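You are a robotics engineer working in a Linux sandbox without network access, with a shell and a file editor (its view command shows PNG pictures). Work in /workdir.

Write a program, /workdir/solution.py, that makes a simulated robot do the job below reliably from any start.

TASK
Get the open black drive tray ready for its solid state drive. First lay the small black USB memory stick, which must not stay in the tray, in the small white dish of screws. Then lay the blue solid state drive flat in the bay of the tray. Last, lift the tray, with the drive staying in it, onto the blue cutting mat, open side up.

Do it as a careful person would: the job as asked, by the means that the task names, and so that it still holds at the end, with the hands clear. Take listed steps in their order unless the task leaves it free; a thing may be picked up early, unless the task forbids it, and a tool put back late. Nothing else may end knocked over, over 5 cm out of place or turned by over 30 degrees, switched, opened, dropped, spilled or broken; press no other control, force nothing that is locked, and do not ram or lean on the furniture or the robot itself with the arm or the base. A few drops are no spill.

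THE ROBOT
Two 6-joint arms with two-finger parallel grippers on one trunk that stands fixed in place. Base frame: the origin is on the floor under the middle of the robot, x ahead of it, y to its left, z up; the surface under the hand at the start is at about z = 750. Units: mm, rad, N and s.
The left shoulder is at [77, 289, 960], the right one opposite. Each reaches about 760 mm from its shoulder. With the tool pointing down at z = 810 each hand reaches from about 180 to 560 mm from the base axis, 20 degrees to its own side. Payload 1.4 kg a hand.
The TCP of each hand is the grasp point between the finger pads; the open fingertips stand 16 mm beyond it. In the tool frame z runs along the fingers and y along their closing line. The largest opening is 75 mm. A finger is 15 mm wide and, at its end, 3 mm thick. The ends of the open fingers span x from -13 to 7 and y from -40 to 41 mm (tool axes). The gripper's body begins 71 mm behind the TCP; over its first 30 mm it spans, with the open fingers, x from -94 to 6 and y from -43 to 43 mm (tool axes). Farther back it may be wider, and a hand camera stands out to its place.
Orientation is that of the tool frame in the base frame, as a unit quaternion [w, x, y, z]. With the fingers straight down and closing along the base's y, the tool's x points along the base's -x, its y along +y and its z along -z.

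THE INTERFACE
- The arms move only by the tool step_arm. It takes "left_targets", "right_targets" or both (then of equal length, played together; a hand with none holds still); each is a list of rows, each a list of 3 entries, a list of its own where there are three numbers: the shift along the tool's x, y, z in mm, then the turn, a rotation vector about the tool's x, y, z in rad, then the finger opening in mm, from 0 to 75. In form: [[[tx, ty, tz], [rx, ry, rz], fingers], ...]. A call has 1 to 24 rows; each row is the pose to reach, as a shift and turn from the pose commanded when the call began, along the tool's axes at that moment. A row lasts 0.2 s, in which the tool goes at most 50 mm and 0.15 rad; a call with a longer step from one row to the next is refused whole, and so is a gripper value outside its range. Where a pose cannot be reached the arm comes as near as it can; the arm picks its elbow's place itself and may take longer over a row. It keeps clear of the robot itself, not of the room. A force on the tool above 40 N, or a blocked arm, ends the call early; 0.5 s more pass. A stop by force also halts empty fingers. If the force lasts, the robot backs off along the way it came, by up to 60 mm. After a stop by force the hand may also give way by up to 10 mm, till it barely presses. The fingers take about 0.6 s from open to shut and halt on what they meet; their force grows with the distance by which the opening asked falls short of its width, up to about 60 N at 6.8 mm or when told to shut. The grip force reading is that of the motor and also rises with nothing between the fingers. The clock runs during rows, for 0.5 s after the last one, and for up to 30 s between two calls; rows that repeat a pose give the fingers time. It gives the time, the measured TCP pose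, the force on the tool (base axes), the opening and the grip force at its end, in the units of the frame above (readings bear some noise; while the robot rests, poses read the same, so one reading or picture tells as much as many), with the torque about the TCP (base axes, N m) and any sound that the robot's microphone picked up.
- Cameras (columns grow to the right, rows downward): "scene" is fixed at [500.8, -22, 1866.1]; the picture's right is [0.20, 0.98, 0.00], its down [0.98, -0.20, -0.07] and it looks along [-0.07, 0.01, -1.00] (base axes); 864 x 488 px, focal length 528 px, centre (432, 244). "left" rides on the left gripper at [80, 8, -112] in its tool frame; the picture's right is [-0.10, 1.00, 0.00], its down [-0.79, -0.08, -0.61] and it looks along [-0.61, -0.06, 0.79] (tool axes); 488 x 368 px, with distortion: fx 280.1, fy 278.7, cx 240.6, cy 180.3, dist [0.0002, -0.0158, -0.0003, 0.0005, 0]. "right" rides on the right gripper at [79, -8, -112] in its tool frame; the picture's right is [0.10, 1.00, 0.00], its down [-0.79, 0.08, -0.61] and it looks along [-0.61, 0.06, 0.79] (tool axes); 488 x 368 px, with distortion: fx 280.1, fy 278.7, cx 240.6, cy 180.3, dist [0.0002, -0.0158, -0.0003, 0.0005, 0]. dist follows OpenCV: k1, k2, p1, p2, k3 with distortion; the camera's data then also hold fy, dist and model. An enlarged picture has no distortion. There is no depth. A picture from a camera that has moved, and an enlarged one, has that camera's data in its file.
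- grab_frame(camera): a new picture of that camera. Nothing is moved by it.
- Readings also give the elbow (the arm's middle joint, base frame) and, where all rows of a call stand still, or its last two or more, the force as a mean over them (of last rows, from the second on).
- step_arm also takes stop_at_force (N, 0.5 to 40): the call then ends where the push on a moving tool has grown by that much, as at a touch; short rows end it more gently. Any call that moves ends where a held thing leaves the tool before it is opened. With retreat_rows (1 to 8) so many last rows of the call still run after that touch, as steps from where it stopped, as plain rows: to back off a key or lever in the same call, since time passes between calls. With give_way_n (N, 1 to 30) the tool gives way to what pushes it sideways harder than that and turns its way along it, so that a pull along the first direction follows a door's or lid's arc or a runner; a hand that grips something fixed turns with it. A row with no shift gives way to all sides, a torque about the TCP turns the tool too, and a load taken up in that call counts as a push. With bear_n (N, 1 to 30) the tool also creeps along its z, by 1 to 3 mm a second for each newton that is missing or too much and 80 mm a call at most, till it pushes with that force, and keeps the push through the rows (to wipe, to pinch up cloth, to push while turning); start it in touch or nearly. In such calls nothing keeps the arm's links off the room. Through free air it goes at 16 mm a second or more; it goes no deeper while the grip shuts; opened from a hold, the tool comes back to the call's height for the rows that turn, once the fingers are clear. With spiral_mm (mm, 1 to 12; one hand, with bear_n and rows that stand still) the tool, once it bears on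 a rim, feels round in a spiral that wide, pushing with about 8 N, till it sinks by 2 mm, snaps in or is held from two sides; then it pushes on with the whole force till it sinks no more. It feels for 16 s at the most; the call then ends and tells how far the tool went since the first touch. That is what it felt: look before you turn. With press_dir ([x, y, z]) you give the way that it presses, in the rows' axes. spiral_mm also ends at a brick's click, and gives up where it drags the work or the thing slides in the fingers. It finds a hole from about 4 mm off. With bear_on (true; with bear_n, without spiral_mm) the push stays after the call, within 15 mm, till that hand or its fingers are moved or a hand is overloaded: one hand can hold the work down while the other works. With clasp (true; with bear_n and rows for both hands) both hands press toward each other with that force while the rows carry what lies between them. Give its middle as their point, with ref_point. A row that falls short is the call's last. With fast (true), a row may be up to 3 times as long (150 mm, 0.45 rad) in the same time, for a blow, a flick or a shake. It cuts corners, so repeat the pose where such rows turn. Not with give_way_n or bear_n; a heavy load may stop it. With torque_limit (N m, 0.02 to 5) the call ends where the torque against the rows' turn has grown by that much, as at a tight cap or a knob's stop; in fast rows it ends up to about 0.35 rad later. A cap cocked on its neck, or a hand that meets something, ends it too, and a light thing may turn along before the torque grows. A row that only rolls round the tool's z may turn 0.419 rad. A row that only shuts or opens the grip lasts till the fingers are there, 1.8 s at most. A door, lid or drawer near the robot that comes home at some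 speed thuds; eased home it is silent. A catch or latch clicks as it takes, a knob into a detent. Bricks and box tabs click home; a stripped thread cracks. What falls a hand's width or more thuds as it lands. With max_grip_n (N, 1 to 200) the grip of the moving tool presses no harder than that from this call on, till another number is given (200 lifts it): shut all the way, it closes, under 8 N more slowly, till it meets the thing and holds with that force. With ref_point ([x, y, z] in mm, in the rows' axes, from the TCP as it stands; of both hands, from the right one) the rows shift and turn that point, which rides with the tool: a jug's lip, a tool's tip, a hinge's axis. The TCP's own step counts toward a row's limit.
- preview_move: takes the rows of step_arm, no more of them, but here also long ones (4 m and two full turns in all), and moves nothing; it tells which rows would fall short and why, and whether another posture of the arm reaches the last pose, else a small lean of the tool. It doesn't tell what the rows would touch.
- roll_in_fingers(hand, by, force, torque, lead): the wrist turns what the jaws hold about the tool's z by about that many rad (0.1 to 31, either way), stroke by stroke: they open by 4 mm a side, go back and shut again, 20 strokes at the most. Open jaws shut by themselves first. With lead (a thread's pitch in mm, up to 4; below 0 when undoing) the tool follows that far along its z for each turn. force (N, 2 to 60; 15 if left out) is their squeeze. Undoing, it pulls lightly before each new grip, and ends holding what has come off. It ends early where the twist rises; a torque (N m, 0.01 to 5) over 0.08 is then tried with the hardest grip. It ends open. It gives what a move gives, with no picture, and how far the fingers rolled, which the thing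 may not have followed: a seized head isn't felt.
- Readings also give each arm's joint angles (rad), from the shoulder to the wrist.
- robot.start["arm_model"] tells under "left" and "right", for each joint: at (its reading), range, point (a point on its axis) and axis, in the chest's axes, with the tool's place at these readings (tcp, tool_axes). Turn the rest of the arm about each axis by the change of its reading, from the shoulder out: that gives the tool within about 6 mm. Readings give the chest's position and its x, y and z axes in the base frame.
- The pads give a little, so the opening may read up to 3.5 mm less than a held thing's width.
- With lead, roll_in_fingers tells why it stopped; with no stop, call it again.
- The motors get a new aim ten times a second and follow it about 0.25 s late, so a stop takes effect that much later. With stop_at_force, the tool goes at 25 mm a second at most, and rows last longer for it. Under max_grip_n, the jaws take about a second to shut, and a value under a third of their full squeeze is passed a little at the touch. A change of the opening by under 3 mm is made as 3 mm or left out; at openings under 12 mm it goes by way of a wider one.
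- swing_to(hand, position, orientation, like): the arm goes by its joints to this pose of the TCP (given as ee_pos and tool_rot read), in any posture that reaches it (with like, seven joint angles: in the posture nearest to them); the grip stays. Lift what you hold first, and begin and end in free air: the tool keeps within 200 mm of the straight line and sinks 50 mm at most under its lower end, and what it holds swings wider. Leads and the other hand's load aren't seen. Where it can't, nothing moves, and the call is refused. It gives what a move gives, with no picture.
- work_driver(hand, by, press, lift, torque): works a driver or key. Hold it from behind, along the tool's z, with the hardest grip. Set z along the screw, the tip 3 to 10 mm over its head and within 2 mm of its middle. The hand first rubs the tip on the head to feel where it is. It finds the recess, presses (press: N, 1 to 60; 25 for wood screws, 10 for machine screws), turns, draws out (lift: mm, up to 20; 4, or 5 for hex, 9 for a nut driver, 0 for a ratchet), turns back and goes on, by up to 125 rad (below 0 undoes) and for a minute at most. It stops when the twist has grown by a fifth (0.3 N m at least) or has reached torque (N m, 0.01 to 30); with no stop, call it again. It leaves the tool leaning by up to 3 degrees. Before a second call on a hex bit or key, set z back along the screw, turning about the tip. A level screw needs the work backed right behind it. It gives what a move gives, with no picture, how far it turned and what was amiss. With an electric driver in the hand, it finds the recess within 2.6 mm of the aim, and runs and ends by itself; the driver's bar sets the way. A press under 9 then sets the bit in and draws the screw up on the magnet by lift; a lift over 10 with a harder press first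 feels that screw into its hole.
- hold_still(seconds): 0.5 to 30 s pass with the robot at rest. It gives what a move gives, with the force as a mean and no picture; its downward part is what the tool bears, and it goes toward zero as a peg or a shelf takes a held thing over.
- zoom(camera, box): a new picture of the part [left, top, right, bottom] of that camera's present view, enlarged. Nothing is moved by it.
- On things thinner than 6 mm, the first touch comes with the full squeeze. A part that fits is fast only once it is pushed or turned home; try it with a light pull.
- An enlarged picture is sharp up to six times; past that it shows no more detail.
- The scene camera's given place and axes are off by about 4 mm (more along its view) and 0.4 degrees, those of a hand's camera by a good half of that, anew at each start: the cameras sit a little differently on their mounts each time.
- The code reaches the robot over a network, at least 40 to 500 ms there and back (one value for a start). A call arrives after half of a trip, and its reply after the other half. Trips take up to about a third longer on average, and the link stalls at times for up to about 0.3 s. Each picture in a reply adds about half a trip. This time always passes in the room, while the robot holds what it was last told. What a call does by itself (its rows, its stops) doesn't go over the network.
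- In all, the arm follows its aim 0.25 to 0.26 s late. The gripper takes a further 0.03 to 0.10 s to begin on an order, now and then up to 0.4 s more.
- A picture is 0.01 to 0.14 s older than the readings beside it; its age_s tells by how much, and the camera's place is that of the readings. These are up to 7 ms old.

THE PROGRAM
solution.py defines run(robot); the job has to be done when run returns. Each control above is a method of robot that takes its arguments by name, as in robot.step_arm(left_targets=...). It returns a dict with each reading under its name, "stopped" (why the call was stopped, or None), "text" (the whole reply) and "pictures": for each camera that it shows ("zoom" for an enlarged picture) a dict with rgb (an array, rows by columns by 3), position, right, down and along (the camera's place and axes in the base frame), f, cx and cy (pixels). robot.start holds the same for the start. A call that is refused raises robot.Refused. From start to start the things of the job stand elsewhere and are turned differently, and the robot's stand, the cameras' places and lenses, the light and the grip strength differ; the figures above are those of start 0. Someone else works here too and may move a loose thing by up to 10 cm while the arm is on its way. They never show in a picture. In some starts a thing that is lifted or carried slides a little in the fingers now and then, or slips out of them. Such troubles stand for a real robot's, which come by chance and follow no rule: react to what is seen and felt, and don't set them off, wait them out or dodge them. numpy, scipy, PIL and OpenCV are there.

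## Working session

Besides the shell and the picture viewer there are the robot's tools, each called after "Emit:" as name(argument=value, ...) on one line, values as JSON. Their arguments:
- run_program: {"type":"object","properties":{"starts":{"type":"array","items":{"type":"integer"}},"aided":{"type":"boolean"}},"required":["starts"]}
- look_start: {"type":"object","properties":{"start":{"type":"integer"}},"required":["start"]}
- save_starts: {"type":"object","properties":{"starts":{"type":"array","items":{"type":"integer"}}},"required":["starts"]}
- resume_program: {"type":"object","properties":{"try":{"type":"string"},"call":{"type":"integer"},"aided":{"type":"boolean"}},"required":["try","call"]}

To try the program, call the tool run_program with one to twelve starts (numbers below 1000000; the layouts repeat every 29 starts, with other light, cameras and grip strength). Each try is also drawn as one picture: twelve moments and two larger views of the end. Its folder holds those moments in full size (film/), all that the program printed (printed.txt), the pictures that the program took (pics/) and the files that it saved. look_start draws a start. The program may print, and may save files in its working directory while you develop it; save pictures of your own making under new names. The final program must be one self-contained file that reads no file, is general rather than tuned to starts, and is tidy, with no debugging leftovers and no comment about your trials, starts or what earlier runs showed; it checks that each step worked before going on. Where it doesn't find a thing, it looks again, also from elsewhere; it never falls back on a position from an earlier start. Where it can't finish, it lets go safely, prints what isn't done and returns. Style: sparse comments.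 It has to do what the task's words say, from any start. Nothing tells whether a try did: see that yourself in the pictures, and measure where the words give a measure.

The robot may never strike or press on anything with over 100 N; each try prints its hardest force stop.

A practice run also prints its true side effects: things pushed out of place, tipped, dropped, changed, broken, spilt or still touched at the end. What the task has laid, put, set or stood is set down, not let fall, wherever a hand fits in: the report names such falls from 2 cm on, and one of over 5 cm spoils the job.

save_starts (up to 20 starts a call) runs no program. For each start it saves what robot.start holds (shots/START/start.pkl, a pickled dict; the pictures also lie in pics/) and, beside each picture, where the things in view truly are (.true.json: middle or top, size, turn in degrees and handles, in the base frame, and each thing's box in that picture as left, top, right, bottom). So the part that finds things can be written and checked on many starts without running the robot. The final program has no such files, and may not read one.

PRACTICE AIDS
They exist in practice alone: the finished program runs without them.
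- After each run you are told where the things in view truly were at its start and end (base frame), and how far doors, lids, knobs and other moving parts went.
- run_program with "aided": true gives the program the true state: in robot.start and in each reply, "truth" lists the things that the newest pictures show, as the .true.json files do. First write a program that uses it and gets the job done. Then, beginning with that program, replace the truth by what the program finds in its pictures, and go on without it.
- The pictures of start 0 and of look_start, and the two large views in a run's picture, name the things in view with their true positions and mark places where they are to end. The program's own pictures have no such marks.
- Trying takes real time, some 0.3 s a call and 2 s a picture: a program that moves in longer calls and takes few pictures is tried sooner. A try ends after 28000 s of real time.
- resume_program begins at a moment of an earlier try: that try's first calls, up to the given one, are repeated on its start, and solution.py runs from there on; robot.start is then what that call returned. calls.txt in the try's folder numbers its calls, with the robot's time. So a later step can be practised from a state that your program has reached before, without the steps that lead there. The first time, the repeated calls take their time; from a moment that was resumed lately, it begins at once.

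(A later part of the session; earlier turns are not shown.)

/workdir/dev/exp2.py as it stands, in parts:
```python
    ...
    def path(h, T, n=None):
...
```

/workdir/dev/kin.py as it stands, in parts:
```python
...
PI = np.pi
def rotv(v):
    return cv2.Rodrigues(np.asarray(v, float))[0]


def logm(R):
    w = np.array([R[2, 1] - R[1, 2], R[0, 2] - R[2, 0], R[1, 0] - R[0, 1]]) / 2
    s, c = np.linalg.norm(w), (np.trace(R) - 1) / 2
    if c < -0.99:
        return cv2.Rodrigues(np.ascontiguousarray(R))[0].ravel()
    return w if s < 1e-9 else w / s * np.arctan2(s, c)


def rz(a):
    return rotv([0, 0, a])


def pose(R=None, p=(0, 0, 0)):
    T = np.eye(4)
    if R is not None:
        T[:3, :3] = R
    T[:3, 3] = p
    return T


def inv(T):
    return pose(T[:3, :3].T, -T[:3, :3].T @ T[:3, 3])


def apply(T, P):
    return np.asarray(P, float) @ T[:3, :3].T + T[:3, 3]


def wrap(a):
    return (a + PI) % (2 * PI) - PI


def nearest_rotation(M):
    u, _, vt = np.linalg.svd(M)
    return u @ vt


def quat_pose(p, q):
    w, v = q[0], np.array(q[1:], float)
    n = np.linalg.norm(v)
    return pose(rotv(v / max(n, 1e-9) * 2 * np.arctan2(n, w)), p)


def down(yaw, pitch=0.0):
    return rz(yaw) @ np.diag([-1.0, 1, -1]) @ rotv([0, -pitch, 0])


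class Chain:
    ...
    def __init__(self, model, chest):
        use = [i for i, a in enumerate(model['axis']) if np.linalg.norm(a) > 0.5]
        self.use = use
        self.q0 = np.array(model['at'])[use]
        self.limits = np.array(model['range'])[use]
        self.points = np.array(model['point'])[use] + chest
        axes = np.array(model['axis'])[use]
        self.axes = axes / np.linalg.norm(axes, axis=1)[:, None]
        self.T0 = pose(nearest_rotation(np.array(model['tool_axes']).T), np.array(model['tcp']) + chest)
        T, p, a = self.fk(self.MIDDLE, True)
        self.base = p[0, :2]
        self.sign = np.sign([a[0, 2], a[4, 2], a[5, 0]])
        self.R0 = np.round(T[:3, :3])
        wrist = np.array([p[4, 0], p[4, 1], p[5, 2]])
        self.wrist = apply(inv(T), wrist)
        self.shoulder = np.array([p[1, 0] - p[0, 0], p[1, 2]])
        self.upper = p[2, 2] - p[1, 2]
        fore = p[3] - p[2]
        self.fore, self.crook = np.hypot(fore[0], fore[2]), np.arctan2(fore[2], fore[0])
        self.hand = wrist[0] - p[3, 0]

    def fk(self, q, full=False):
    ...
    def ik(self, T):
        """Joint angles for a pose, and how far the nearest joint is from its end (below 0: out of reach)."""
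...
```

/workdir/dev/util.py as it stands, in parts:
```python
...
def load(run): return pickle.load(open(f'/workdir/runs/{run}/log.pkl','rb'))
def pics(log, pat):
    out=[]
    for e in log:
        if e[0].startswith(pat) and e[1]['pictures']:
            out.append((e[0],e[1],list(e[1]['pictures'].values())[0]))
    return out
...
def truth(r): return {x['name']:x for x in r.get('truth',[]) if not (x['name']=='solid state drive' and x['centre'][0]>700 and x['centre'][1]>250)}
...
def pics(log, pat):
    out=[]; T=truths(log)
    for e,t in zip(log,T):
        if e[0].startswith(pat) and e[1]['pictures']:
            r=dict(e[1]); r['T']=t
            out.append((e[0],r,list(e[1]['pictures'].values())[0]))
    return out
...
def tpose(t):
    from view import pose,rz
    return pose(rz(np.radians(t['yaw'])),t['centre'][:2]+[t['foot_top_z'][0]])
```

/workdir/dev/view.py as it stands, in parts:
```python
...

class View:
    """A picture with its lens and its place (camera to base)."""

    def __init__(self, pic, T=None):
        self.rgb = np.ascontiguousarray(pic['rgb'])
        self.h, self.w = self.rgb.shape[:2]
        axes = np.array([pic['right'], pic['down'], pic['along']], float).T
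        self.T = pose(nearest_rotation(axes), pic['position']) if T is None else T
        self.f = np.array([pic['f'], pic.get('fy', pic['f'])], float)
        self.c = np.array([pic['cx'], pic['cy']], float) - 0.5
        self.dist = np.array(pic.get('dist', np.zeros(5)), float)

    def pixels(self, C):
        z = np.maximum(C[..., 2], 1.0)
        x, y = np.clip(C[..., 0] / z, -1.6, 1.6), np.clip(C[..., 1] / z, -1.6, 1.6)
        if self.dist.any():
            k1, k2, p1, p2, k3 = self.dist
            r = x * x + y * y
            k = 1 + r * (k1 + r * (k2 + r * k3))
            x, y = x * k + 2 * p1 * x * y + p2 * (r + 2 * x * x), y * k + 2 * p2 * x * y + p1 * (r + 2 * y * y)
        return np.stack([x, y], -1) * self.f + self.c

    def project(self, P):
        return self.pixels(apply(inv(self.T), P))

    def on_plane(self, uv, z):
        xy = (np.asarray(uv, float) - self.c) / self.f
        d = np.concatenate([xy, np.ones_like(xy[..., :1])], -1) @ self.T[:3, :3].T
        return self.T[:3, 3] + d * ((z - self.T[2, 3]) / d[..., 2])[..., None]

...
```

View /workdir/dev/a.png

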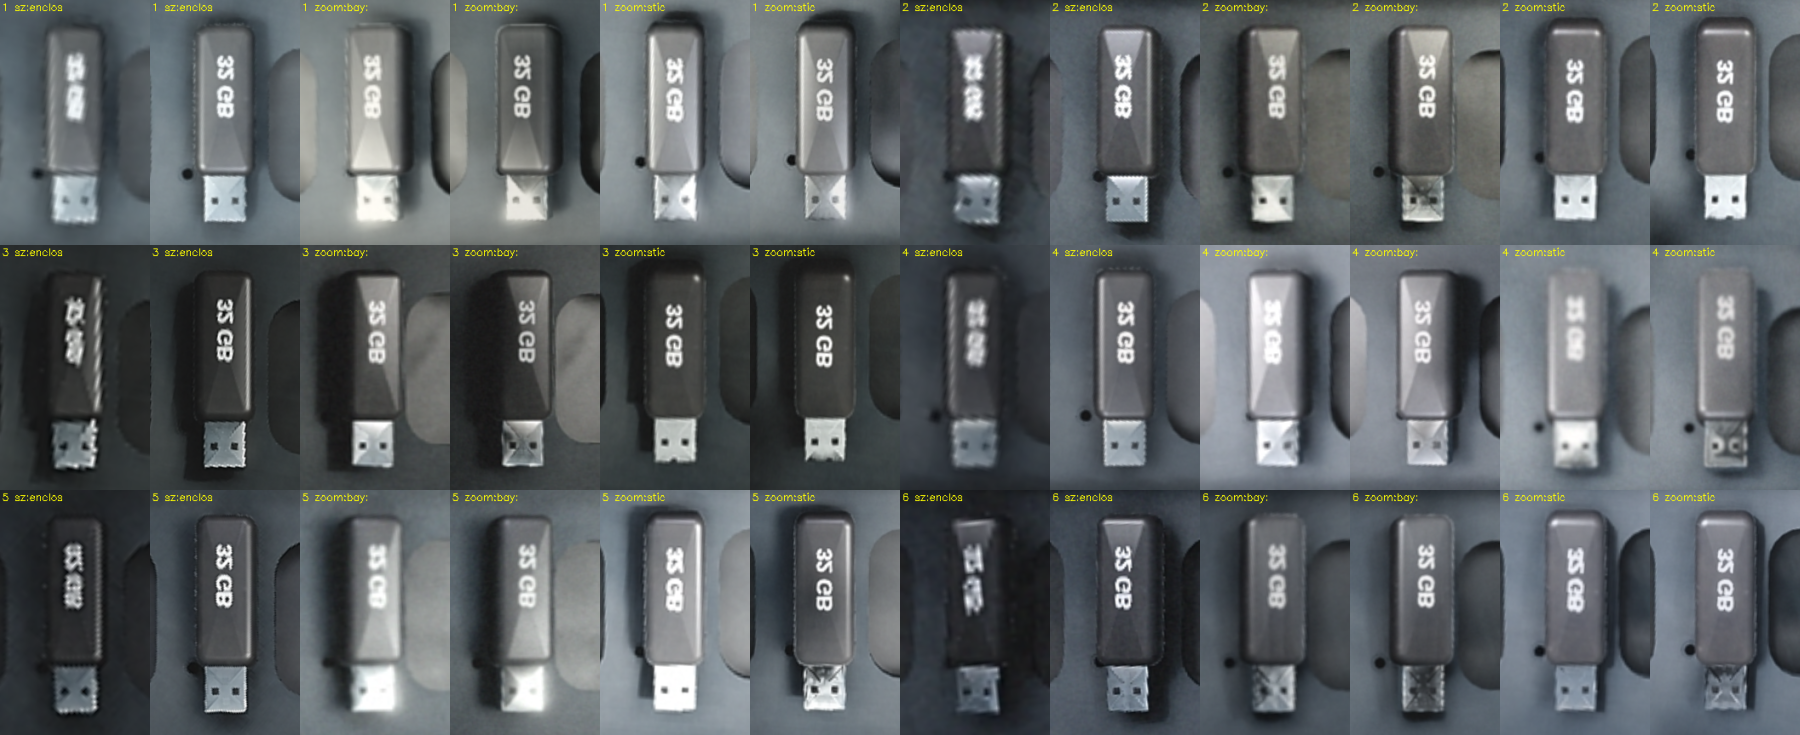

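```bash
cd /workdir; mkdir -p dev/old; cp dev/*.py dev/old/; python3 - <<'E'
import re
s=open('dev/view.py').read()
s=s.replace('''    def __init__(self, pic, T=None):
''','''    def __init__(self, pic):
''').replace("self.T = pose(nearest_rotation(axes), pic['position']) if T is None else T","self.T = pose(nearest_rotation(axes), pic['position'])")
s=s.replace('''float)

    def pixels''','''float)
        rgb = self.rgb.astype(np.float32)
        self.layers = [np.log(rgb @ np.float32([0.35, 0.5, 0.15]) + 25), np.log(rgb[..., 2] + 25),
                       2 * (rgb[..., 2] - rgb[..., 1]) / (rgb[..., 2] + rgb[..., 1] + 30)]
        self.free = np.pad(np.ones((self.h - 8, self.w - 8), np.uint8), 4)

    def pixels''')
s=s.replace('''class View:
    """A picture with its lens and its place (camera to base)."""''','''GREY, BLUE, TINT = 0, 1, 2


class View:
    """A picture with its lens, its place (camera to base) and a mask of the pixels that may be used."""''')
s+='''
    def hide(self, P):
        """Masks what the convex body with these corners covers."""
        hull = cv2.convexHull(np.round(self.project(P)).astype(np.int32))
        cv2.fillConvexPoly(self.free, hull, 0)
        cv2.polylines(self.free, [hull], True, 0, 7)

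    def sample(self, image, uv):
        i, j = np.clip(np.round(uv).astype(int), 0, [self.w - 1, self.h - 1]).T
        return image[j, i]

    def box(self, P, least):
        """The part of the picture that shows these points, at least so many pixels across."""
        uv = np.clip(self.project(P), 0, [self.w, self.h])
        half = np.minimum(np.maximum(np.ptp(uv, axis=0), least), [self.w, self.h]) / 2
        middle = np.clip((uv.min(0) + uv.max(0)) / 2, half, [self.w, self.h] - half)
        return [int(a) for a in np.r_[middle - half, middle + half]]
'''
open('dev/view.py','w').write(s)
E
cat > dev/shapes.py <<'E'
from view import *


def line(a, b, z, step=4.0):
    """Edge samples (point, normal, direction) from a to b; the normal points to the right of the way."""
    a, b = np.array(a, float), np.array(b, float)
    length = np.linalg.norm(b - a)
    n = max(1, int(round(length / step)))
    d = (b - a) / length
    return np.array([[*(a + (b - a) * (k + 0.5) / n), z, d[1], -d[0], 0, d[0], d[1], 0] for k in range(n)])


def ring(x0, x1, y0, y1, z, r=0.0, step=3.0):
    """Samples round a rectangle with rounded corners; the normals point outward."""
    gap = max(r, 1.0)
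    parts = [line((x0 + gap, y0), (x1 - gap, y0), z, step), line((x1 - gap, y1), (x0 + gap, y1), z, step),
             line((x1, y0 + gap), (x1, y1 - gap), z, step), line((x0, y1 - gap), (x0, y0 + gap), z, step)]
    n = int(round(r * PI / 2 / step))
    for k, (x, y) in enumerate([(x1 - r, y1 - r), (x0 + r, y1 - r), (x0 + r, y0 + r), (x1 - r, y0 + r)]):
        for a in (k + (np.arange(n) + 0.5) / max(n, 1)) * PI / 2:
            c, s = np.cos(a), np.sin(a)
            parts.append([[x + r * c, y + r * s, z, c, s, 0, -s, c, 0]])
    return np.vstack(parts)


def block(xs, ys, zs):
    return np.array([[x, y, z] for x in xs for y in ys for z in zs], float)


class Shape:
    """The edges of a thing that stands on z = 0.

    Each group is (samples, sign, layer): sign 1 is brighter inside, -1 darker, 0 either.
    Levels are the heights whose edges serve the first search; solids are boxes that hide edges.
    A mark is (bright points, dark points, layer, contrast, the score's share that is left without it).
    """

    def __init__(self, name, size, groups, levels=(), enough=0.6, cell=2.0, solids=(), mark=None):
        self.name, self.levels, self.enough, self.cell = name, levels, enough, cell
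        self.solids, self.mark = np.array(solids, float), mark
        self.P, self.N, self.D = np.hsplit(np.vstack([g[0] for g in groups]), 3)
        self.sign, self.layer = (np.concatenate([np.full(len(g[0]), g[k]) for g in groups]) for k in (1, 2))
        self.corners = block((-0.5, 0.5), (-0.5, 0.5), (0, 1)) * size
        self.radius = np.hypot(*size[:2]) / 2

    def seen_from(self, eye):
        seen = np.ones(len(self.P), bool)
        ray = eye - self.P
        ray[np.abs(ray) < 1e-6] = 1e-6
        for box in self.solids:
            a, b = (box[0::2] + 0.25 - self.P) / ray, (box[1::2] - 0.25 - self.P) / ray
            seen &= np.maximum(np.minimum(a, b).max(1), 0) > np.maximum(a, b).min(1)
        return seen


TABLE, FLOOR, RIM = 750.0, 5.0, 31.0
TRAY = Shape('tray', (189, 106, RIM), [
    (line((-88, -52.8), (59, -52.8), RIM - 0.9), 1, GREY), (line((59, 52.8), (-88, 52.8), RIM - 0.9), 1, GREY),
    (line((59, -51.1), (-88, -51.1), RIM - 0.9), 1, GREY), (line((-88, 51.1), (59, 51.1), RIM - 0.9), 1, GREY),
    (line((-94.7, 52), (-94.7, -52), RIM + 0.6), 1, GREY), (line((-93.2, -50), (-93.2, 50), RIM + 0.6), 1, GREY),
    (line((60.1, 50), (60.1, -50), RIM + 0.6, 3), 1, GREY), (line((94.3, -52), (94.3, 52), RIM + 0.6, 3), 0, GREY),
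    (line((60, -52.8), (94, -52.8), RIM + 0.6, 3), 0, GREY), (line((94, 52.8), (60, 52.8), RIM + 0.6, 3), 0, GREY),
    (ring(-78, -42, -22.8, 23.3, FLOOR, 12), 0, GREY), (ring(-7, 29, -22.8, 23.3, FLOOR, 12), 0, GREY)],
    levels=(RIM, FLOOR), enough=0.5,
    solids=[(-88, 60, -52.8, -51.1, 0, RIM - 0.9), (-88, 60, 51.1, 52.8, 0, RIM - 0.9),
            (-94.7, -93.2, -53, 53, 0, RIM), (60.1, 94.3, -52.8, 52.8, 0, RIM)])
DRIVE = Shape('drive', (100, 70, 7), [
    (ring(-50, 50, -35, 35, 6.8), 1, BLUE), (ring(-43.1, 37.1, -28.1, 28.1, 7.1), 1, GREY)],
    levels=(7,), enough=0.7,
    mark=(ring(-46.5, 44, -31.5, 31.5, 7)[:, :3], ring(-39, 33, -24, 24, 7)[:, :3], TINT, 0.2, 0.0))
DISH = Shape('dish', (90, 64, 13), [
    (ring(-44.6, 44.6, -31.6, 31.6, 13, 10.5), 1, GREY), (ring(-42.9, 42.9, -29.9, 29.9, 12.8, 9), -1, GREY)],
    levels=(13,), enough=0.55,
    mark=(ring(-36, 36, -22, 22, 5)[:, :3], ring(-55, 55, -42, 42, 5)[:, :3], GREY, 0.4, 0.0))
STICK = Shape('stick', (58, 18, 9), [
    (ring(-29, 15.5, -8.6, 8.6, 7, 3, 2), 0, GREY), (ring(15.5, 29, -6, 6, 6.7, 0, 1.5), 0, GREY),
    (ring(-19.7, -1.2, -2.3, 2.3, 9, 0, 1.5), 1, GREY)],
    levels=(8,), enough=0.6, cell=1.0,
    mark=(block(range(-19, -1), (-1, 0, 1), (9,)), block(range(-19, -1), (-4.5, 4.5), (9,)), GREY, 0.15, 0.85))

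# A finger's far and near edge in the tool frame; y counts outward from its inner face.
FINGER = np.array([(-31.8, 0, -25), (-25, 0, -12), (-19.7, 0, -3), (-15.6, 0, 3), (-10.85, 0, 8), (-7.4, 0, 12),
                   (-3.7, 0, 15.5), (1.2, 0.3, 16), (5.8, 0.1, 16), (7, 2.4, 15), (7, 3.6, 10), (7, 5, 2),
                   (7, 6.4, -6), (7, 7.4, -12), (7, 12.6, -25)])


def fingers(gap):
    """The outline of both fingers as a hand's camera sees it."""
    samples = []
    for side in (-1, 1):
        outline = (FINGER + [0, gap / 2 + 0.14, 0]) * [1, side, 1]
        for k, (a, b) in enumerate(zip(outline, outline[1:])):
            outward = (0, -side, 0) if k < 6 else (0, 0, 1) if k < 8 else (0, side, 0.5)
            n = int(np.linalg.norm(b - a) / 1.2) * (3 if k in (6, 7, 8) else 1)
            samples += [[*(a + (b - a) * (i + 0.5) / n), *outward, *(b - a)] for i in range(n)]
    return Shape('fingers', (0, 0, 0), [(np.array(samples), -1, GREY)])
E
cat > dev/track.py <<'E'
from shapes import *


def search(view, shape, F, reach, yaws, count):
    """Likely poses of a shape that stands on frame F's plane within reach (x, y) of its origin."""
    cell = shape.cell
    half = int(shape.radius / cell) + 2
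    nx, ny = (int(r / cell) + half for r in reach)
    xs, ys = ((np.arange(3 * (2 * n + 1)) - 3 * n - 1) * cell / 3 for n in (nx, ny))
    image = cv2.GaussianBlur(view.layers[shape.layer[0]], (0, 0), 0.8)
    fields = []
    for z in shape.levels:
        plan = view.plan(image, F, xs, ys, z)
        gx, gy = cv2.Sobel(plan, -1, 1, 0) / 8, cv2.Sobel(plan, -1, 0, 1) / 8
        weight = cv2.erode(view.plan(view.free, F, xs, ys, z), None) / (gx * gx + gy * gy + (0.012 * cell) ** 2)
        for part in ((gx * gx - gy * gy) * weight, 2 * gx * gy * weight):
            part = cv2.resize(part.astype(np.float32), (2 * nx + 1, 2 * ny + 1), interpolation=cv2.INTER_AREA)
            fields.append(cv2.GaussianBlur(part, (0, 0), 1.0))
    fields = np.dstack(fields)
    peaks = []
    for yaw in np.arange(-yaws, yaws, 2.6 * cell / shape.radius):
        P, N = shape.P @ rz(yaw).T, shape.N @ rz(yaw).T
        template = np.zeros((2 * half + 1, 2 * half + 1, fields.shape[2]), np.float32)
        for k, z in enumerate(shape.levels):
            use = np.abs(P[:, 2] - z) < 1.5
            i, j = np.round(P[use, :2].T / cell).astype(int) + half
            np.add.at(template, (j, i, 2 * k), N[use, 0] ** 2 - N[use, 1] ** 2)
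            np.add.at(template, (j, i, 2 * k + 1), 2 * N[use, 0] * N[use, 1])
        score = cv2.matchTemplate(fields, template, cv2.TM_CCORR) / len(P)
        for _ in range(4):
            _, top, _, (i, j) = cv2.minMaxLoc(score)
            x, y = (i + half - nx) * cell, (j + half - ny) * cell
            peaks.append((top * marked(view, shape, F @ pose(rz(yaw), (x, y, 0)), 0.5), x, y, yaw))
            cv2.circle(score, (i, j), 4, -1, -1)
    found = []
    for peak in sorted(peaks, reverse=True):
        if all(np.hypot(peak[1] - o[1], peak[2] - o[2]) > 3.5 * cell or abs(wrap(peak[3] - o[3])) > 0.2
               for o in found):
            found.append(peak)
            if len(found) == count:
                break
    return [F @ pose(rz(yaw), (x, y, 0)) for _, x, y, yaw in found]


def marked(view, shape, T, least=0.0):
    """How well the shape's colours show at this pose, from 0 to 1."""
    if shape.mark is None:
        return 1.0
    bright, dark, layer, contrast, floor = shape.mark
    means = []
    for P in (bright, dark):
        uv = view.project(apply(T, P))
        free = view.sample(view.free, uv) > 0
        if free.sum() < 4:
            return max(floor, least)
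        means.append(view.sample(view.layers[layer], uv[free]).mean())
    floor = max(floor, least)
    return floor + (1 - floor) * np.clip((means[0] - means[1]) / contrast, 0, 1)


def edge_offsets(view, uv, normal, sign, layer, span):
    """For each sample: how far along its normal the strongest edges lie (pixels), and their strengths."""
    step = 0.5 if span < 8 else 1.0
    t = np.arange(-int(span / step) - 4, int(span / step) + 5) * step
    along = normal[:, ::-1] * [1, -1]
    profile = np.zeros((len(uv), len(t)), np.float32)
    for k in np.unique(layer):
        use = layer == k
        for s in (-2, -1, 0, 1, 2):
            Q = ((uv + along * s)[use, None] + normal[use, None] * t[:, None]).astype(np.float32)
            profile[use] += cv2.remap(view.layers[k], Q[..., 0], Q[..., 1], cv2.INTER_LINEAR,
                                      borderMode=cv2.BORDER_REPLICATE) / 5
    slope = np.gradient(cv2.GaussianBlur(profile, (0, 1), 0.7 / step), step, axis=1)
    slope = np.where(sign[:, None] == 0, np.abs(slope), np.maximum(-slope * sign[:, None], 0))
    left, mid, right, t = slope[:, 2:-4], slope[:, 3:-3], slope[:, 4:-2], t[3:-3]
    peak = mid * ((mid >= left) & (mid > right))
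    offset = t + step * np.clip((left - right) / np.minimum(2 * (left - 2 * mid + right), -1e-9), -0.5, 0.5)
    order = np.argsort(-peak, axis=1)[:, :4]
    peak, offset = np.take_along_axis(peak, order, 1), np.take_along_axis(offset, order, 1)
    return offset, peak ** 2 / (peak ** 2 + 0.015 ** 2) * np.sqrt(peak / (peak[:, :1] + 1e-6))


def solve_edges(A, offset, strength, slack, pull, width, guesses):
    """The step x for which most samples meet an edge (A x = offset), sought from several guesses."""
    stiff = np.diag(slack ** -2)
    spread = np.linalg.cholesky(np.linalg.inv(A.T @ A / len(A) * 6 / (0.4 * width) ** 2 + stiff))
    x = np.random.default_rng(0).normal(size=(guesses, A.shape[1])) @ spread.T
    x[0] = 0
    for sigma in np.geomspace(max(0.25 * width, 1.0), 0.9, 9):
        w = strength * np.exp(-0.5 * ((offset - (x @ A.T)[..., None]) / sigma) ** 2)
        w /= (w.sum(-1, keepdims=True) + 0.3) * (2.5 * sigma) ** 2
        H = (A.T * w.sum(-1)[:, None]) @ A + stiff
        x = np.linalg.solve(H, ((w * offset).sum(-1) @ A + stiff @ pull)[..., None])[..., 0]
    met = (strength * np.exp(-0.5 * ((offset - (x @ A.T)[..., None]) / 1.2) ** 2)).max(-1).mean(-1)
    k = np.argmax(met - 0.003 * (((x - pull) / slack) ** 2).sum(1))
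    return x[k], met[k]


def fit(view, shape, T, slack, spans=(4.5, 2, 1, 0.75)):
    """Moves a pose until the shape's edges lie on the picture's; returns a score and the pose.

    slack is the expected error along and about the shape's own axes; spans are search widths in cells.
    """
    prior, slack, score = T, np.array(slack, float), 0.0
    for span in spans:
        C = inv(view.T) @ T
        uv = view.pixels(apply(C, shape.P))
        use = shape.seen_from(inv(C)[:3, 3]) & (view.sample(view.free, uv) > 0)
        if use.mean() < 0.2 or C[2, 3] < 50:
            return 0.0, T
        P, uv = shape.P[use], uv[use]
        J = np.stack([view.pixels(apply(C, P + e * 0.1)) - uv for e in np.eye(3)], -1) * 10
        normal = np.einsum('nij,nj->ni', J, shape.D[use])[:, ::-1] * [1, -1]
        outward = np.sign(np.einsum('ni,nij,nj->n', normal, J, shape.N[use]))
        normal *= (outward / (np.linalg.norm(normal, axis=1) + 1e-9))[:, None]
        g = np.einsum('ni,nij->nj', normal, J)
        width = max(3.0, span * shape.cell * view.f[0] / C[2, 3])
        offset, strength = edge_offsets(view, uv, normal, shape.sign[use], shape.layer[use], width)
        E = inv(T) @ prior
        x, score = solve_edges(np.hstack([g, np.cross(P, g)]), offset, strength, slack,
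                               np.r_[E[:3, 3], logm(E[:3, :3])], width, 24 if span > 1.5 else 1)
        T = T @ pose(rotv(x[3:]), x[:3])
        score *= min(1.0, 0.6 + use.mean())
    return score * marked(view, shape, T), T


def locate(view, shape, F, reach, slack, yaws=PI, count=5):
    """Fitted poses (score, pose) of a shape on frame F's plane, the best first."""
    return sorted((fit(view, shape, T, slack) for T in search(view, shape, F, reach, yaws, count)),
                  key=lambda f: -f[0])


def find_mat(view):
    """The blue mat's frame and half sizes, or None."""
    hue, saturation, value = cv2.split(cv2.cvtColor(cv2.blur(view.rgb, (3, 3)), cv2.COLOR_RGB2HSV))
    blue = ((hue > 85) & (hue < 110) & (saturation > 50) & (value > 110)).astype(np.uint8)
    blue = cv2.morphologyEx(cv2.morphologyEx(blue, cv2.MORPH_CLOSE, np.ones((3, 3))), cv2.MORPH_OPEN, np.ones((7, 7)))
    outlines = cv2.findContours(blue, cv2.RETR_EXTERNAL, cv2.CHAIN_APPROX_SIMPLE)[0]
    if not outlines:
        return None
    P = view.on_plane(max(outlines, key=cv2.contourArea)[:, 0], TABLE + 3)
    (x, y), size, angle = cv2.minAreaRect(P[:, :2].astype(np.float32))
    return (pose(rz(np.radians(angle)), (x, y, TABLE + 3)), np.array(size) / 2) if min(size) > 180 else None
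E
cat > dev/t9.py <<'E'
import sys,time; sys.path.insert(0,'/workdir/dev')
from util import *
from track import *
for i in range(32):
    s=pickle.load(open(f'shots/{i}/start.pkl','rb')); t=truth({'truth':json.load(open(f'shots/{i}/pics/000_scene.true.json'))['things']})
    v=View(s['pictures']['scene']); m=find_mat(v)
    tm=t['blue cutting mat']
    print(i,v.T[:3,3].round(0),tm['top'][:2],tm['yaw'],None if m is None else ((m[0][:2,3]-tm['top'][:2]).round(0),np.sort(m[1]).round(0),round((np.degrees(np.arctan2(m[0][1,0],m[0][0,0]))+45)%90-45,1)))
nom=pickle.load(open('dev/nom.pkl','rb'))
for s in range(1,7):
    L=load(f'004_start{s}')
    for h in nom:
        for tag,r,p in pics(L,'zoom:mat:'+h):
            v=View(p); v.T=nom[h]; t0=time.time()
            q,T=fit(v,fingers(75),np.eye(4),(4,4,4,.002,.002,.002),(3.5,1.6,1,.75))
            print(s,h,round(q,2),(inv(T)@nom[h])[:3,3]-nom[h][:3,3],np.degrees(logm(T[:3,:3])),round(time.time()-t0,2))
E
python3 dev/t9.py; cd dev/old; sed -i 's#/workdir/dev#/workdir/dev/old#' fing2.py util.py; cd /workdir; python3 dev/old/fing2.py | tail -14
```

```text
0 [ 501.  -22. 1866.] [650.0, -50.0] -90.0 (array([-0., -4.]), array([154., 229.]), np.float64(0.3))
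1 [ 203.   14. 1845.] [650.0, 0.0] -90.0 (array([-5., -2.]), array([154., 228.]), np.float64(0.4))
2 [ 621. -304. 1799.] [700.0, -100.0] -90.0 (array([-3.,  6.]), array([153., 227.]), np.float64(0.0))
3 [ 757.   65. 1779.] [650.0, 0.0] -90.0 (array([ 2., -4.]), array([151., 224.]), np.float64(0.4))
4 [ 276. -247. 2175.] [650.0, -100.0] -90.0 (array([11.,  7.]), array([152., 226.]), np.float64(0.3))
5 [ 405. -375. 2157.] [650.0, -50.0] -90.0 (array([-5.,  1.]), array([152., 227.]), np.float64(0.1))
6 [ 728.   59. 1789.] [650.0, -50.0] -90.0 (array([-0.,  2.]), array([155., 229.]), np.float64(0.3))
7 [ 532.  -59. 1852.] [650.0, -50.0] -90.0 (array([ 3., -6.]), array([153., 227.]), np.float64(0.5))
8 [ 616.  108. 1827.] [700.0, -50.0] -90.0 (array([-6.,  2.]), array([153., 227.]), np.float64(-0.5))
9 [ 153.  183. 1850.] [650.0, -50.0] -90.0 (array([-5.,  8.]), array([153., 226.]), np.float64(-0.3))
10 [ 429. -389. 1733.] [600.0, -50.0] -90.0 (array([-1., -0.]), array([152., 226.]), np.float64(0.2))
11 [ 832.  294. 2120.] [700.0, 0.0] -90.0 (array([-1., -6.]), array([152., 226.]), np.float64(0.0))
12 [ 242.   18. 1846.] [650.0, 0.0] -90.0 (array([ 7., -1.]), array([154., 226.]), np.float64(0.4))
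13 [ 785.   12. 1787.] [700.0, 0.0] -90.0 (array([8., 8.]), array([153., 228.]), np.float64(0.1))
14 [ 709.   65. 2186.] [650.0, 0.0] -90.0 (array([8., 4.]), array([153., 227.]), np.float64(0.2))
15 [ 831.  -66. 1751.] [700.0, -100.0] -90.0 (array([-2., -2.]), array([151., 224.]), np.float64(-0.2))
16 [ 553. -248. 1789.] [600.0, -100.0] -90.0 (array([6., 7.]), array([153., 227.]), np.float64(0.0))
17 [ 782. -263. 2093.] [650.0, 0.0] -90.0 (array([-8., -3.]), array([152., 227.]), np.float64(0.2))
18 [ 738. -151. 1761.] [650.0, -50.0] -90.0 (array([-1., -2.]), array([152., 226.]), np.float64(-0.0))
19 [ 617.  -30. 1799.] [650.0, 0.0] -90.0 (array([-19.,  -9.]), array([162., 237.]), np.float64(0.3))
20 [ 433.  140. 1820.] [650.0, -50.0] -90.0 (array([6., 3.]), array([152., 226.]), np.float64(0.6))
21 [ 155.  -63. 1815.] [650.0, 0.0] -90.0 (array([-17.,   5.]), array([152., 226.]), np.float64(-0.1))
22 [ 331. -247. 2191.] [650.0, -50.0] -90.0 (array([ 8., -1.]), array([152., 226.]), np.float64(-0.1))
23 [ 433.   77. 2211.] [650.0, -100.0] -90.0 (array([12., -6.]), array([152., 226.]), np.float64(-0.0))
24 [ 572.  -99. 1831.] [700.0, 0.0] -90.0 (array([-4.,  1.]), array([152., 226.]), np.float64(0.2))
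25 [ 434.  285. 1795.] [650.0, -50.0] -90.0 (array([7., 1.]), array([152., 226.]), np.float64(0.5))
26 [  63.   19. 2162.] [650.0, -100.0] -90.0 (array([ 3., -5.]), array([154., 228.]), np.float64(0.4))
27 [ 178. -332. 2136.] [650.0, -50.0] -90.0 (array([-7.,  8.]), array([151., 226.]), np.float64(0.3))
28 [ 614. -228. 1788.] [650.0, -50.0] -90.0 (array([-1.,  8.]), array([152., 227.]), np.float64(0.1))
29 [ 555.   42. 1860.] [650.0, -50.0] -90.0 (array([1., 2.]), array([153., 227.]), np.float64(0.1))
30 [ 586.  201. 1842.] [650.0, 0.0] -90.0 (array([-4., -4.]), array([153., 228.]), np.float64(0.1))
31 [ 865.  392. 1674.] [700.0, -100.0] -90.0 (array([-5., -2.]), array([154., 230.]), np.float64(-0.0))
1 left 0.83 [ 1.57  0.32 -4.88] [ 0.06 -0.01 -0.07] 0.07
1 right 0.89 [-1.94  2.42  0.51] [-0.01  0.    0.02] 0.02
2 left 0.84 [-2.11 -0.74  1.43] [ 0.06  0.   -0.07] 0.02
2 right 0.9 [-0.43  2.36  2.19] [-0.03  0.01  0.04] 0.02
3 left 0.89 [1.24 0.12 0.51] [ 0.05  0.01 -0.05] 0.02
3 right 0.89 [2.48 0.44 0.14] [ 0.01 -0.    0.  ] 0.02
4 left 0.85 [ 0.25  0.69 -0.63] [ 0.06  0.01 -0.07] 0.02
4 right 0.87 [-0.05  0.26  1.38] [ 0.03  0.01 -0.03] 0.02
5 left 0.83 [ 1.59 -0.21 -1.39] [ 0.01  0.   -0.02] 0.02
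5 right 0.89 [ 0.18 -0.69 -0.4 ] [-0.09 -0.    0.11] 0.02
6 left 0.92 [-3.05 -3.31  3.89] [-0.05  0.01  0.04] 0.02
6 right 0.9 [ 4.23  0.81 -1.2 ] [ 0.03  0.   -0.02] 0.02
0.13711563474976132
[(1, 'left'), (1, 'right'), (2, 'left'), (2, 'right'), (3, 'left'), (3, 'right'), (4, 'left'), (4, 'right'), (5, 'left'), (5, 'right'), (6, 'left'), (6, 'right')]
[[ 1.5   0.36 -4.82]
 [-1.98  2.4   0.57]
 [-2.13 -0.74  1.53]
 [-0.47  2.31  2.31]
 [ 1.18  0.12  0.55]
 [ 2.44  0.44  0.17]
 [ 0.14  0.69 -0.47]
 [-0.15  0.2   1.31]
 [ 1.52 -0.22 -1.43]
 [ 0.21 -0.75 -0.37]
 [-3.17 -3.36  3.9 ]
 [ 4.17  0.8  -1.07]]
```

```bash
cd /workdir; python3 - <<'E'
s=open('dev/track.py').read()
i=s.index('def find_mat')
s=s[:i]+'''def find_mat(view):
    """The blue mat's frame and half sizes, or None."""
    hue, saturation, value = cv2.split(cv2.cvtColor(cv2.blur(view.rgb, (3, 3)), cv2.COLOR_RGB2HSV))
    blue = (hue > 85) & (hue < 110) & (saturation > 50) & (value > 110)
    if blue.sum() < 2000:
        return None
    blue &= (value > 0.7 * np.median(value[blue])) & (saturation > 0.5 * np.median(saturation[blue]))
    blue = cv2.morphologyEx(blue.astype(np.uint8), cv2.MORPH_CLOSE, np.ones((3, 3)))
    blue = cv2.morphologyEx(blue, cv2.MORPH_OPEN, np.ones((7, 7)))
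    outlines = cv2.findContours(blue, cv2.RETR_EXTERNAL, cv2.CHAIN_APPROX_SIMPLE)[0]
    if not outlines:
        return None
    P = view.on_plane(max(outlines, key=cv2.contourArea)[:, 0], TABLE + 3)
    (x, y), size, angle = cv2.minAreaRect(P[:, :2].astype(np.float32))
    return (pose(rz(np.radians(angle)), (x, y, TABLE + 3)), np.array(size) / 2) if min(size) > 180 else None
'''
open('dev/track.py','w').write(s)
s=open('dev/kin.py').read()
s=s.replace('''        self.use = use
''','').replace('''def down(''','''def yaw_of(T):
    return np.arctan2(-T[0, 1], T[1, 1])


def raised(T, dz):
    return pose(T[:3, :3], T[:3, 3] + (0, 0, dz))


def down(''')
open('dev/kin.py','w').write(s)
E
python3 dev/t9.py | sed -n '18,22p'
cat > dev/arm.py <<'E'
from track import *


class Trouble(Exception):
    pass


class Arm:
    """One arm. Poses are where the hand is believed to be: the readings, corrected by the skew that pictures show."""

    FRICTION = np.array([5, 9, 9, 5, 4, 6]) / 1000
    OUTLINE = np.vstack([block((-8, 8), (-43, 43), (16,)), block((-94, 8), (-46, 46), (-71,)),
                         block((-94, 30), (-62, 62), (-101,)), block((60, 108), (-38, 38), (-92, -135))])
    STAND = np.array([170, 440, 865])

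    def __init__(self, robot, side):
        start = robot.start
        self.robot, self.side = robot, side
        self.chain = Chain(start['arm_model'][side], np.array(start['chest position']))
        self.note(start)
        self.aim, self.opening = self.read, 75.0
        self.lag, self.sag, self.skew = np.zeros(6), np.zeros(6), np.zeros(3)
        self.nominal = self.mount = inv(self.read) @ View(start['pictures'][side]).T
        self.calibrated = False
        self.load = None
        sign = 1 if side == 'left' else -1
        self.home = pose(down(sign), (230, sign * 500, 980))

    def note(self, reply):
        self.read = quat_pose(reply[self.side + '_ee_pos'], reply[self.side + '_tool_rot'])
        self.gap = reply[self.side + '_finger_gap']

    def bearing(self, T):
        x, y = T[:2, 3] - self.chain.base
        return np.arctan2(y, x)

    def skewed(self, T, sign=1):
        return pose(rotv(sign * rz(self.bearing(T)) @ self.skew) @ T[:3, :3], T[:3, 3])

    @property
    def tool(self):
        return self.skewed(self.read)

    def level(self, X):
        """Learns the hand's skew from the pose of a thing that lies flat; returns that pose, corrected."""
        seen = inv(self.tool) @ X
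        turn = rz(-self.bearing(self.read))
        self.skew = logm(rotv(turn @ np.cross(X[:3, 2], (0, 0, 1))) @ rotv(self.skew))
        return self.tool @ seen

    def ease(self, T):
        """1 where a pose is well within reach and clear of the robot's stand, below 0 where it is not."""
        P = apply(T, self.OUTLINE)
        P[:, 1] = np.abs(P[:, 1])
        return min(self.chain.ik(self.skewed(T, -1))[1] / 0.2, (P - self.STAND).max(1).min() / 25, 1.0)

    def between(self, A, B, ts):
        """Poses on an arc round the shoulder that keeps the tool's lean."""
        ends = []
        for T in (A, B):
            bearing = self.bearing(T)
            ends.append([bearing, np.hypot(*(T[:2, 3] - self.chain.base)), T[2, 3], wrap(yaw_of(T) - bearing)])
        a, b = np.array(ends)
        lean = rz(-yaw_of(A)) @ A[:3, :3]
        turn = logm(lean.T @ rz(-yaw_of(B)) @ B[:3, :3])
        poses = []
        for t in ts:
            bearing, r, z, yaw = a + (b - a) * t
            poses.append(pose(rz(bearing + yaw) @ lean @ rotv(turn * t),
                              [*(self.chain.base + r * rz(bearing)[:2, 0]), z]))
        return poses

    def send(self, aims, **options):
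        steps = [inv(self.aim) @ T for T in aims]
        rows = [[D[:3, 3].tolist(), logm(D[:3, :3]).tolist(), self.opening] for D in steps]
        try:
            reply = self.robot.step_arm(**{self.side + '_targets': rows}, **options)
        except self.robot.Refused as refusal:
            raise Trouble(f'a move was refused: {refusal}')
        self.note(reply)
        self.aim = aims[-1]
        if reply['stopped'] or any('out of reach' in key for key in reply):
            self.aim, self.lag, self.sag = self.read, np.zeros(6), np.zeros(6)
            raise Trouble(f'the {self.side} arm stopped short: {reply["stopped"] or "out of reach"}')

    def move(self, T, pace=40.0):
        """Goes to a pose at up to pace mm a row, aiming ahead by what the joints' friction holds back."""
        chain, A, B = self.chain, self.read, self.skewed(T, -1)
        path = self.between(A, B, np.linspace(0, 1, 9))
        steps = [inv(a) @ b for a, b in zip(path, path[1:])]
        rows = 12 * max(max(np.linalg.norm(D[:3, 3]), 350 * np.linalg.norm(logm(D[:3, :3]))) for D in steps) / pace
        legs = int(rows / 23) + 1
        u = np.linspace(0, 1, int(rows / legs) + 2)[1:]
        for leg in range(legs):
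            q, aims = chain.ik(self.read)[0], []
            for W in self.between(self.read, B, u * u * (3 - 2 * u) / (legs - leg)):
                last, q = q, chain.ik(W)[0]
                self.lag = np.clip(self.lag + 8 * (q - last), -self.FRICTION, self.FRICTION)
                aims.append(chain.fk(q + self.lag + self.sag) @ inv(chain.fk(q)) @ W)
            self.send(aims + aims[-1:])
            self.sag = np.clip(chain.ik(self.aim)[0] - chain.ik(self.read)[0] - self.lag, -0.05, 0.05)

    def miss(self, T):
        return T[:3, 3] - self.read[:3, 3]

    def settle(self, T, within, pace=15.0, tries=4):
        self.move(T, pace)
        for _ in range(tries):
            if np.linalg.norm(self.miss(T)) > within:
                self.move(T, pace)

    def grip(self, opening, force=200):
        self.opening = float(opening)
        self.send([self.aim] * (6 if opening == 0 else 3), max_grip_n=force)

    def look(self, P=None):
        """A picture from the hand, enlarged round the points P, with the fingers and their load masked."""
        if P is None:
            view = View(self.robot.grab_frame(camera=self.side)['pictures'][self.side])
        else:
            self.lens.T = self.tool @ self.mount
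            view = View(self.robot.zoom(camera=self.side, box=self.lens.box(P, 140))['pictures']['zoom'])
        self.read = view.T @ inv(self.nominal)
        view.T = self.tool @ self.mount
        return view
E
cat > dev/tplan.py <<'E'
import sys,time; sys.path.insert(0,'/workdir/dev')
from util import *
from arm import *
class R: pass
def tool_at(point,yaw,pitch):
    R=down(yaw,pitch)
    return pose(R,np.array(point)-[*(R[:2,2]*12),(FINGER*[1,0,1]@R[2]).min()])
PITCH=np.radians([0,8,-8,15,-15,22,30])
def route(arm,A,B,up):
    e=min(arm.ease(A),arm.ease(B))
    if e<0: return e
    return min([e]+[arm.ease(T) for T in arm.between(raised(A,up),raised(B,up),np.linspace(0,1,6))])
for i in range(29):
    s=pickle.load(open(f'shots/{i}/start.pkl','rb')); t=truth({'truth':json.load(open(f'shots/{i}/pics/000_scene.true.json'))['things']})
    r=R(); r.start=s; arms=[Arm(r,'left'),Arm(r,'right')]
    try: tray,drive,dish=[tpose(t[n]) for n in('enclosure tray','solid state drive','screw dish')]
    except KeyError as e: print(i,'no',e); continue
    stick=tray@pose(rz(PI/2),(-20,0,5))
    out=[]
    for X,Y,pt in ((stick,dish@pose(None,(0,0,8)),(-5,0,2.5)),(drive,tray@pose(None,(-16.4,0,5)),(0,0,1))):
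        o=[]
        for arm in arms:
            for p in PITCH:
                for y in (0,PI):
                    G=tool_at(pt,y,p)
                    for f in (0,PI):
                        o.append((round(min(route(arm,X@G,Y@pose(rz(f))@G,45),1),2),-abs(round(np.degrees(p))),arm.side[0],round(np.degrees(p))))
        out.append(max(o)[::1])
    m=np.array(t['blue cutting mat']['top']); t0=time.time(); o=[]
    for arm in arms:
      for p in PITCH:
        for y in (0,PI):
          for w in (-52,52):
            G=tool_at((0,w,14),y,p); A=tray@G
            if arm.ease(A)<0.7: continue
            for yaw in np.arange(0,2*PI,PI/12):
              ext=np.abs(rz(yaw)[:2,:2])@[94.5,53]
              for mg in (45,30,20):
                for yy in np.linspace(-1,1,5):
                  Y=pose(rz(yaw),(m[0]-150+mg+ext[0],m[1]+yy*(225-mg-ext[1]),753))
                  B=Y@G
                  o.append((-mg/30+abs(p)*1.5+abs(wrap(yaw-yaw_of(tray)))*0.2+np.linalg.norm(Y[:2,3]-tray[:2,3])/600,mg,arm,A,B,p,yaw))
    o.sort(key=lambda a:a[0]); best=None
    for k,a in enumerate(o):
        if a[2].ease(a[4])>=0.7 and route(a[2],a[3],a[4],35)>=0.7: best=(a[1],a[2].side[0],round(np.degrees(a[5])),round(np.degrees(wrap(a[6]-yaw_of(tray)))),a[4][:2,3].round(0)); break
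    print(i,out,m[:2],best,k,round(time.time()-t0,1))
E
python3 dev/tplan.py | sed 's/np.float64//g'
```

```text
17 [ 782. -263. 2093.] [650.0, 0.0] -90.0 (array([-8., -2.]), array([151., 225.]), np.float64(0.4))
18 [ 738. -151. 1761.] [650.0, -50.0] -90.0 (array([-1., -2.]), array([151., 225.]), np.float64(-0.0))
19 [ 617.  -30. 1799.] [650.0, 0.0] -90.0 (array([-10.,   1.]), array([151., 225.]), np.float64(0.2))
20 [ 433.  140. 1820.] [650.0, -50.0] -90.0 (array([6., 3.]), array([151., 225.]), np.float64(0.6))
21 [ 155.  -63. 1815.] [650.0, 0.0] -90.0 (array([-16.,   5.]), array([149., 224.]), np.float64(-0.1))
0 [(1.0, 0, 'r', 0), (1.0, 0, 'l', 0)] [650. -50.] (45, 'r', 0, -51, array([546., -93.])) 179 0.2
1 [(1.0, -15, 'r', -15), (1.0, 0, 'l', 0)] [650.   0.] (45, 'l', -8, 177, array([546.,  87.])) 933 0.1
2 [(1.0, -8, 'r', 8), (1.0, 0, 'l', 0)] [ 700. -100.] (20, 'r', 22, -11, array([ 571., -215.])) 5854 0.5
3 [((-0.14), -15, 'r', -15), (1.0, 0, 'l', 0)] [650.   0.] (45, 'l', -15, 8, array([546.,  46.])) 358 0.2
4 [(1.0, -15, 'r', 15), (1.0, -8, 'l', -8)] [ 650. -100.] (45, 'r', 0, -142, array([ 546., -100.])) 590 0.2
5 [(1.0, 0, 'r', 0), ((0.45), -30, 'r', 30)] [650. -50.] (45, 'r', 0, -145, array([546., -93.])) 703 0.2
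6 [(1.0, 0, 'r', 0), (1.0, -15, 'l', -15)] [650. -50.] (45, 'r', 0, -106, array([546., -93.])) 315 0.1
7 [(1.0, 0, 'r', 0), ((-0.12), 0, 'l', 0)] [650. -50.] (45, 'r', 0, -118, array([546., -93.])) 649 0.2
8 [(1.0, 0, 'r', 0), (1.0, 0, 'l', 0)] [700. -50.] (20, 'r', 30, 90, array([ 571., -166.])) 7257 0.5
9 [(1.0, -15, 'r', -15), (1.0, 0, 'l', 0)] [650. -50.] (45, 'r', 0, -125, array([546., -93.])) 694 0.2
10 [(1.0, -15, 'r', -15), (1.0, -8, 'l', -8)] [600. -50.] (45, 'r', 0, -34, array([ 543., -112.])) 82 0.1
11 [(1.0, 0, 'r', 0), (1.0, 0, 'l', 0)] [700.   0.] (20, 'r', -15, -24, array([ 571., -114.])) 6708 0.6
12 [(1.0, 0, 'r', 0), ((1.0), -15, 'l', -15)] [650.   0.] (45, 'l', -8, 75, array([546.,  87.])) 514 0.1
13 [(1.0, -15, 'r', 15), (1.0, 0, 'l', 0)] [700.   0.] (20, 'l', -15, 82, array([571., 114.])) 4490 0.4
14 [(1.0, -15, 'r', -15), (1.0, -15, 'l', -15)] [650.   0.] (45, 'l', -8, 61, array([546.,  87.])) 451 0.1
15 [(1.0, 0, 'r', 0), (1.0, -8, 'l', 8)] [ 700. -100.] (20, 'r', 0, -21, array([ 571., -210.])) 3348 0.4
16 [(1.0, 0, 'r', 0), (1.0, 0, 'l', 0)] [ 600. -100.] (45, 'r', 0, 27, array([ 496., -100.])) 38 0.2
17 [(1.0, 0, 'r', 0), (1.0, 0, 'l', 0)] [650.   0.] (45, 'l', -8, 62, array([546.,  87.])) 433 0.1
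18 [(1.0, 0, 'r', 0), (1.0, 0, 'l', 0)] [650. -50.] (45, 'r', 0, 109, array([ 546., -136.])) 277 0.1
19 [(1.0, -8, 'r', -8), (1.0, 0, 'l', 0)] [650.   0.] (45, 'r', 30, -8, array([546., -49.])) 1351 0.2
20 [(1.0, -15, 'r', -15), (1.0, 0, 'l', 0)] [650. -50.] (45, 'r', -15, -33, array([546., -53.])) 595 0.2
21 [(1.0, -8, 'l', 8), ((0.75), -15, 'l', -15)] [650.   0.] (45, 'l', -8, 41, array([546.,  87.])) 410 0.2
22 [(1.0, 0, 'r', 0), ((0.76), -30, 'r', 30)] [650. -50.] (45, 'r', 0, -146, array([546., -93.])) 1001 0.2
23 [(1.0, -15, 'r', -15), ((0.32), -8, 'l', -8)] [ 650. -100.] (45, 'r', 0, -60, array([ 546., -186.])) 150 0.1
24 [((0.77), -8, 'r', -8), (1.0, 0, 'l', 0)] [700.   0.] None 6479 0.5
25 [(1.0, 0, 'r', 0), ((0.45), -30, 'l', 30)] [650. -50.] (45, 'r', 15, 2, array([ 546., -139.])) 312 0.1
26 [(1.0, 0, 'r', 0), ((0.32), -8, 'l', -8)] [ 650. -100.] (45, 'r', 0, -43, array([ 546., -100.])) 110 0.2
27 [(1.0, -15, 'r', -15), ((0.75), -15, 'l', -15)] [650. -50.] (45, 'r', 8, 160, array([ 546., -134.])) 1120 0.2
28 [(1.0, 0, 'r', 0), (1.0, -15, 'l', -15)] [650. -50.] (45, 'r', -8, -86, array([546., -94.])) 414 0.1
```

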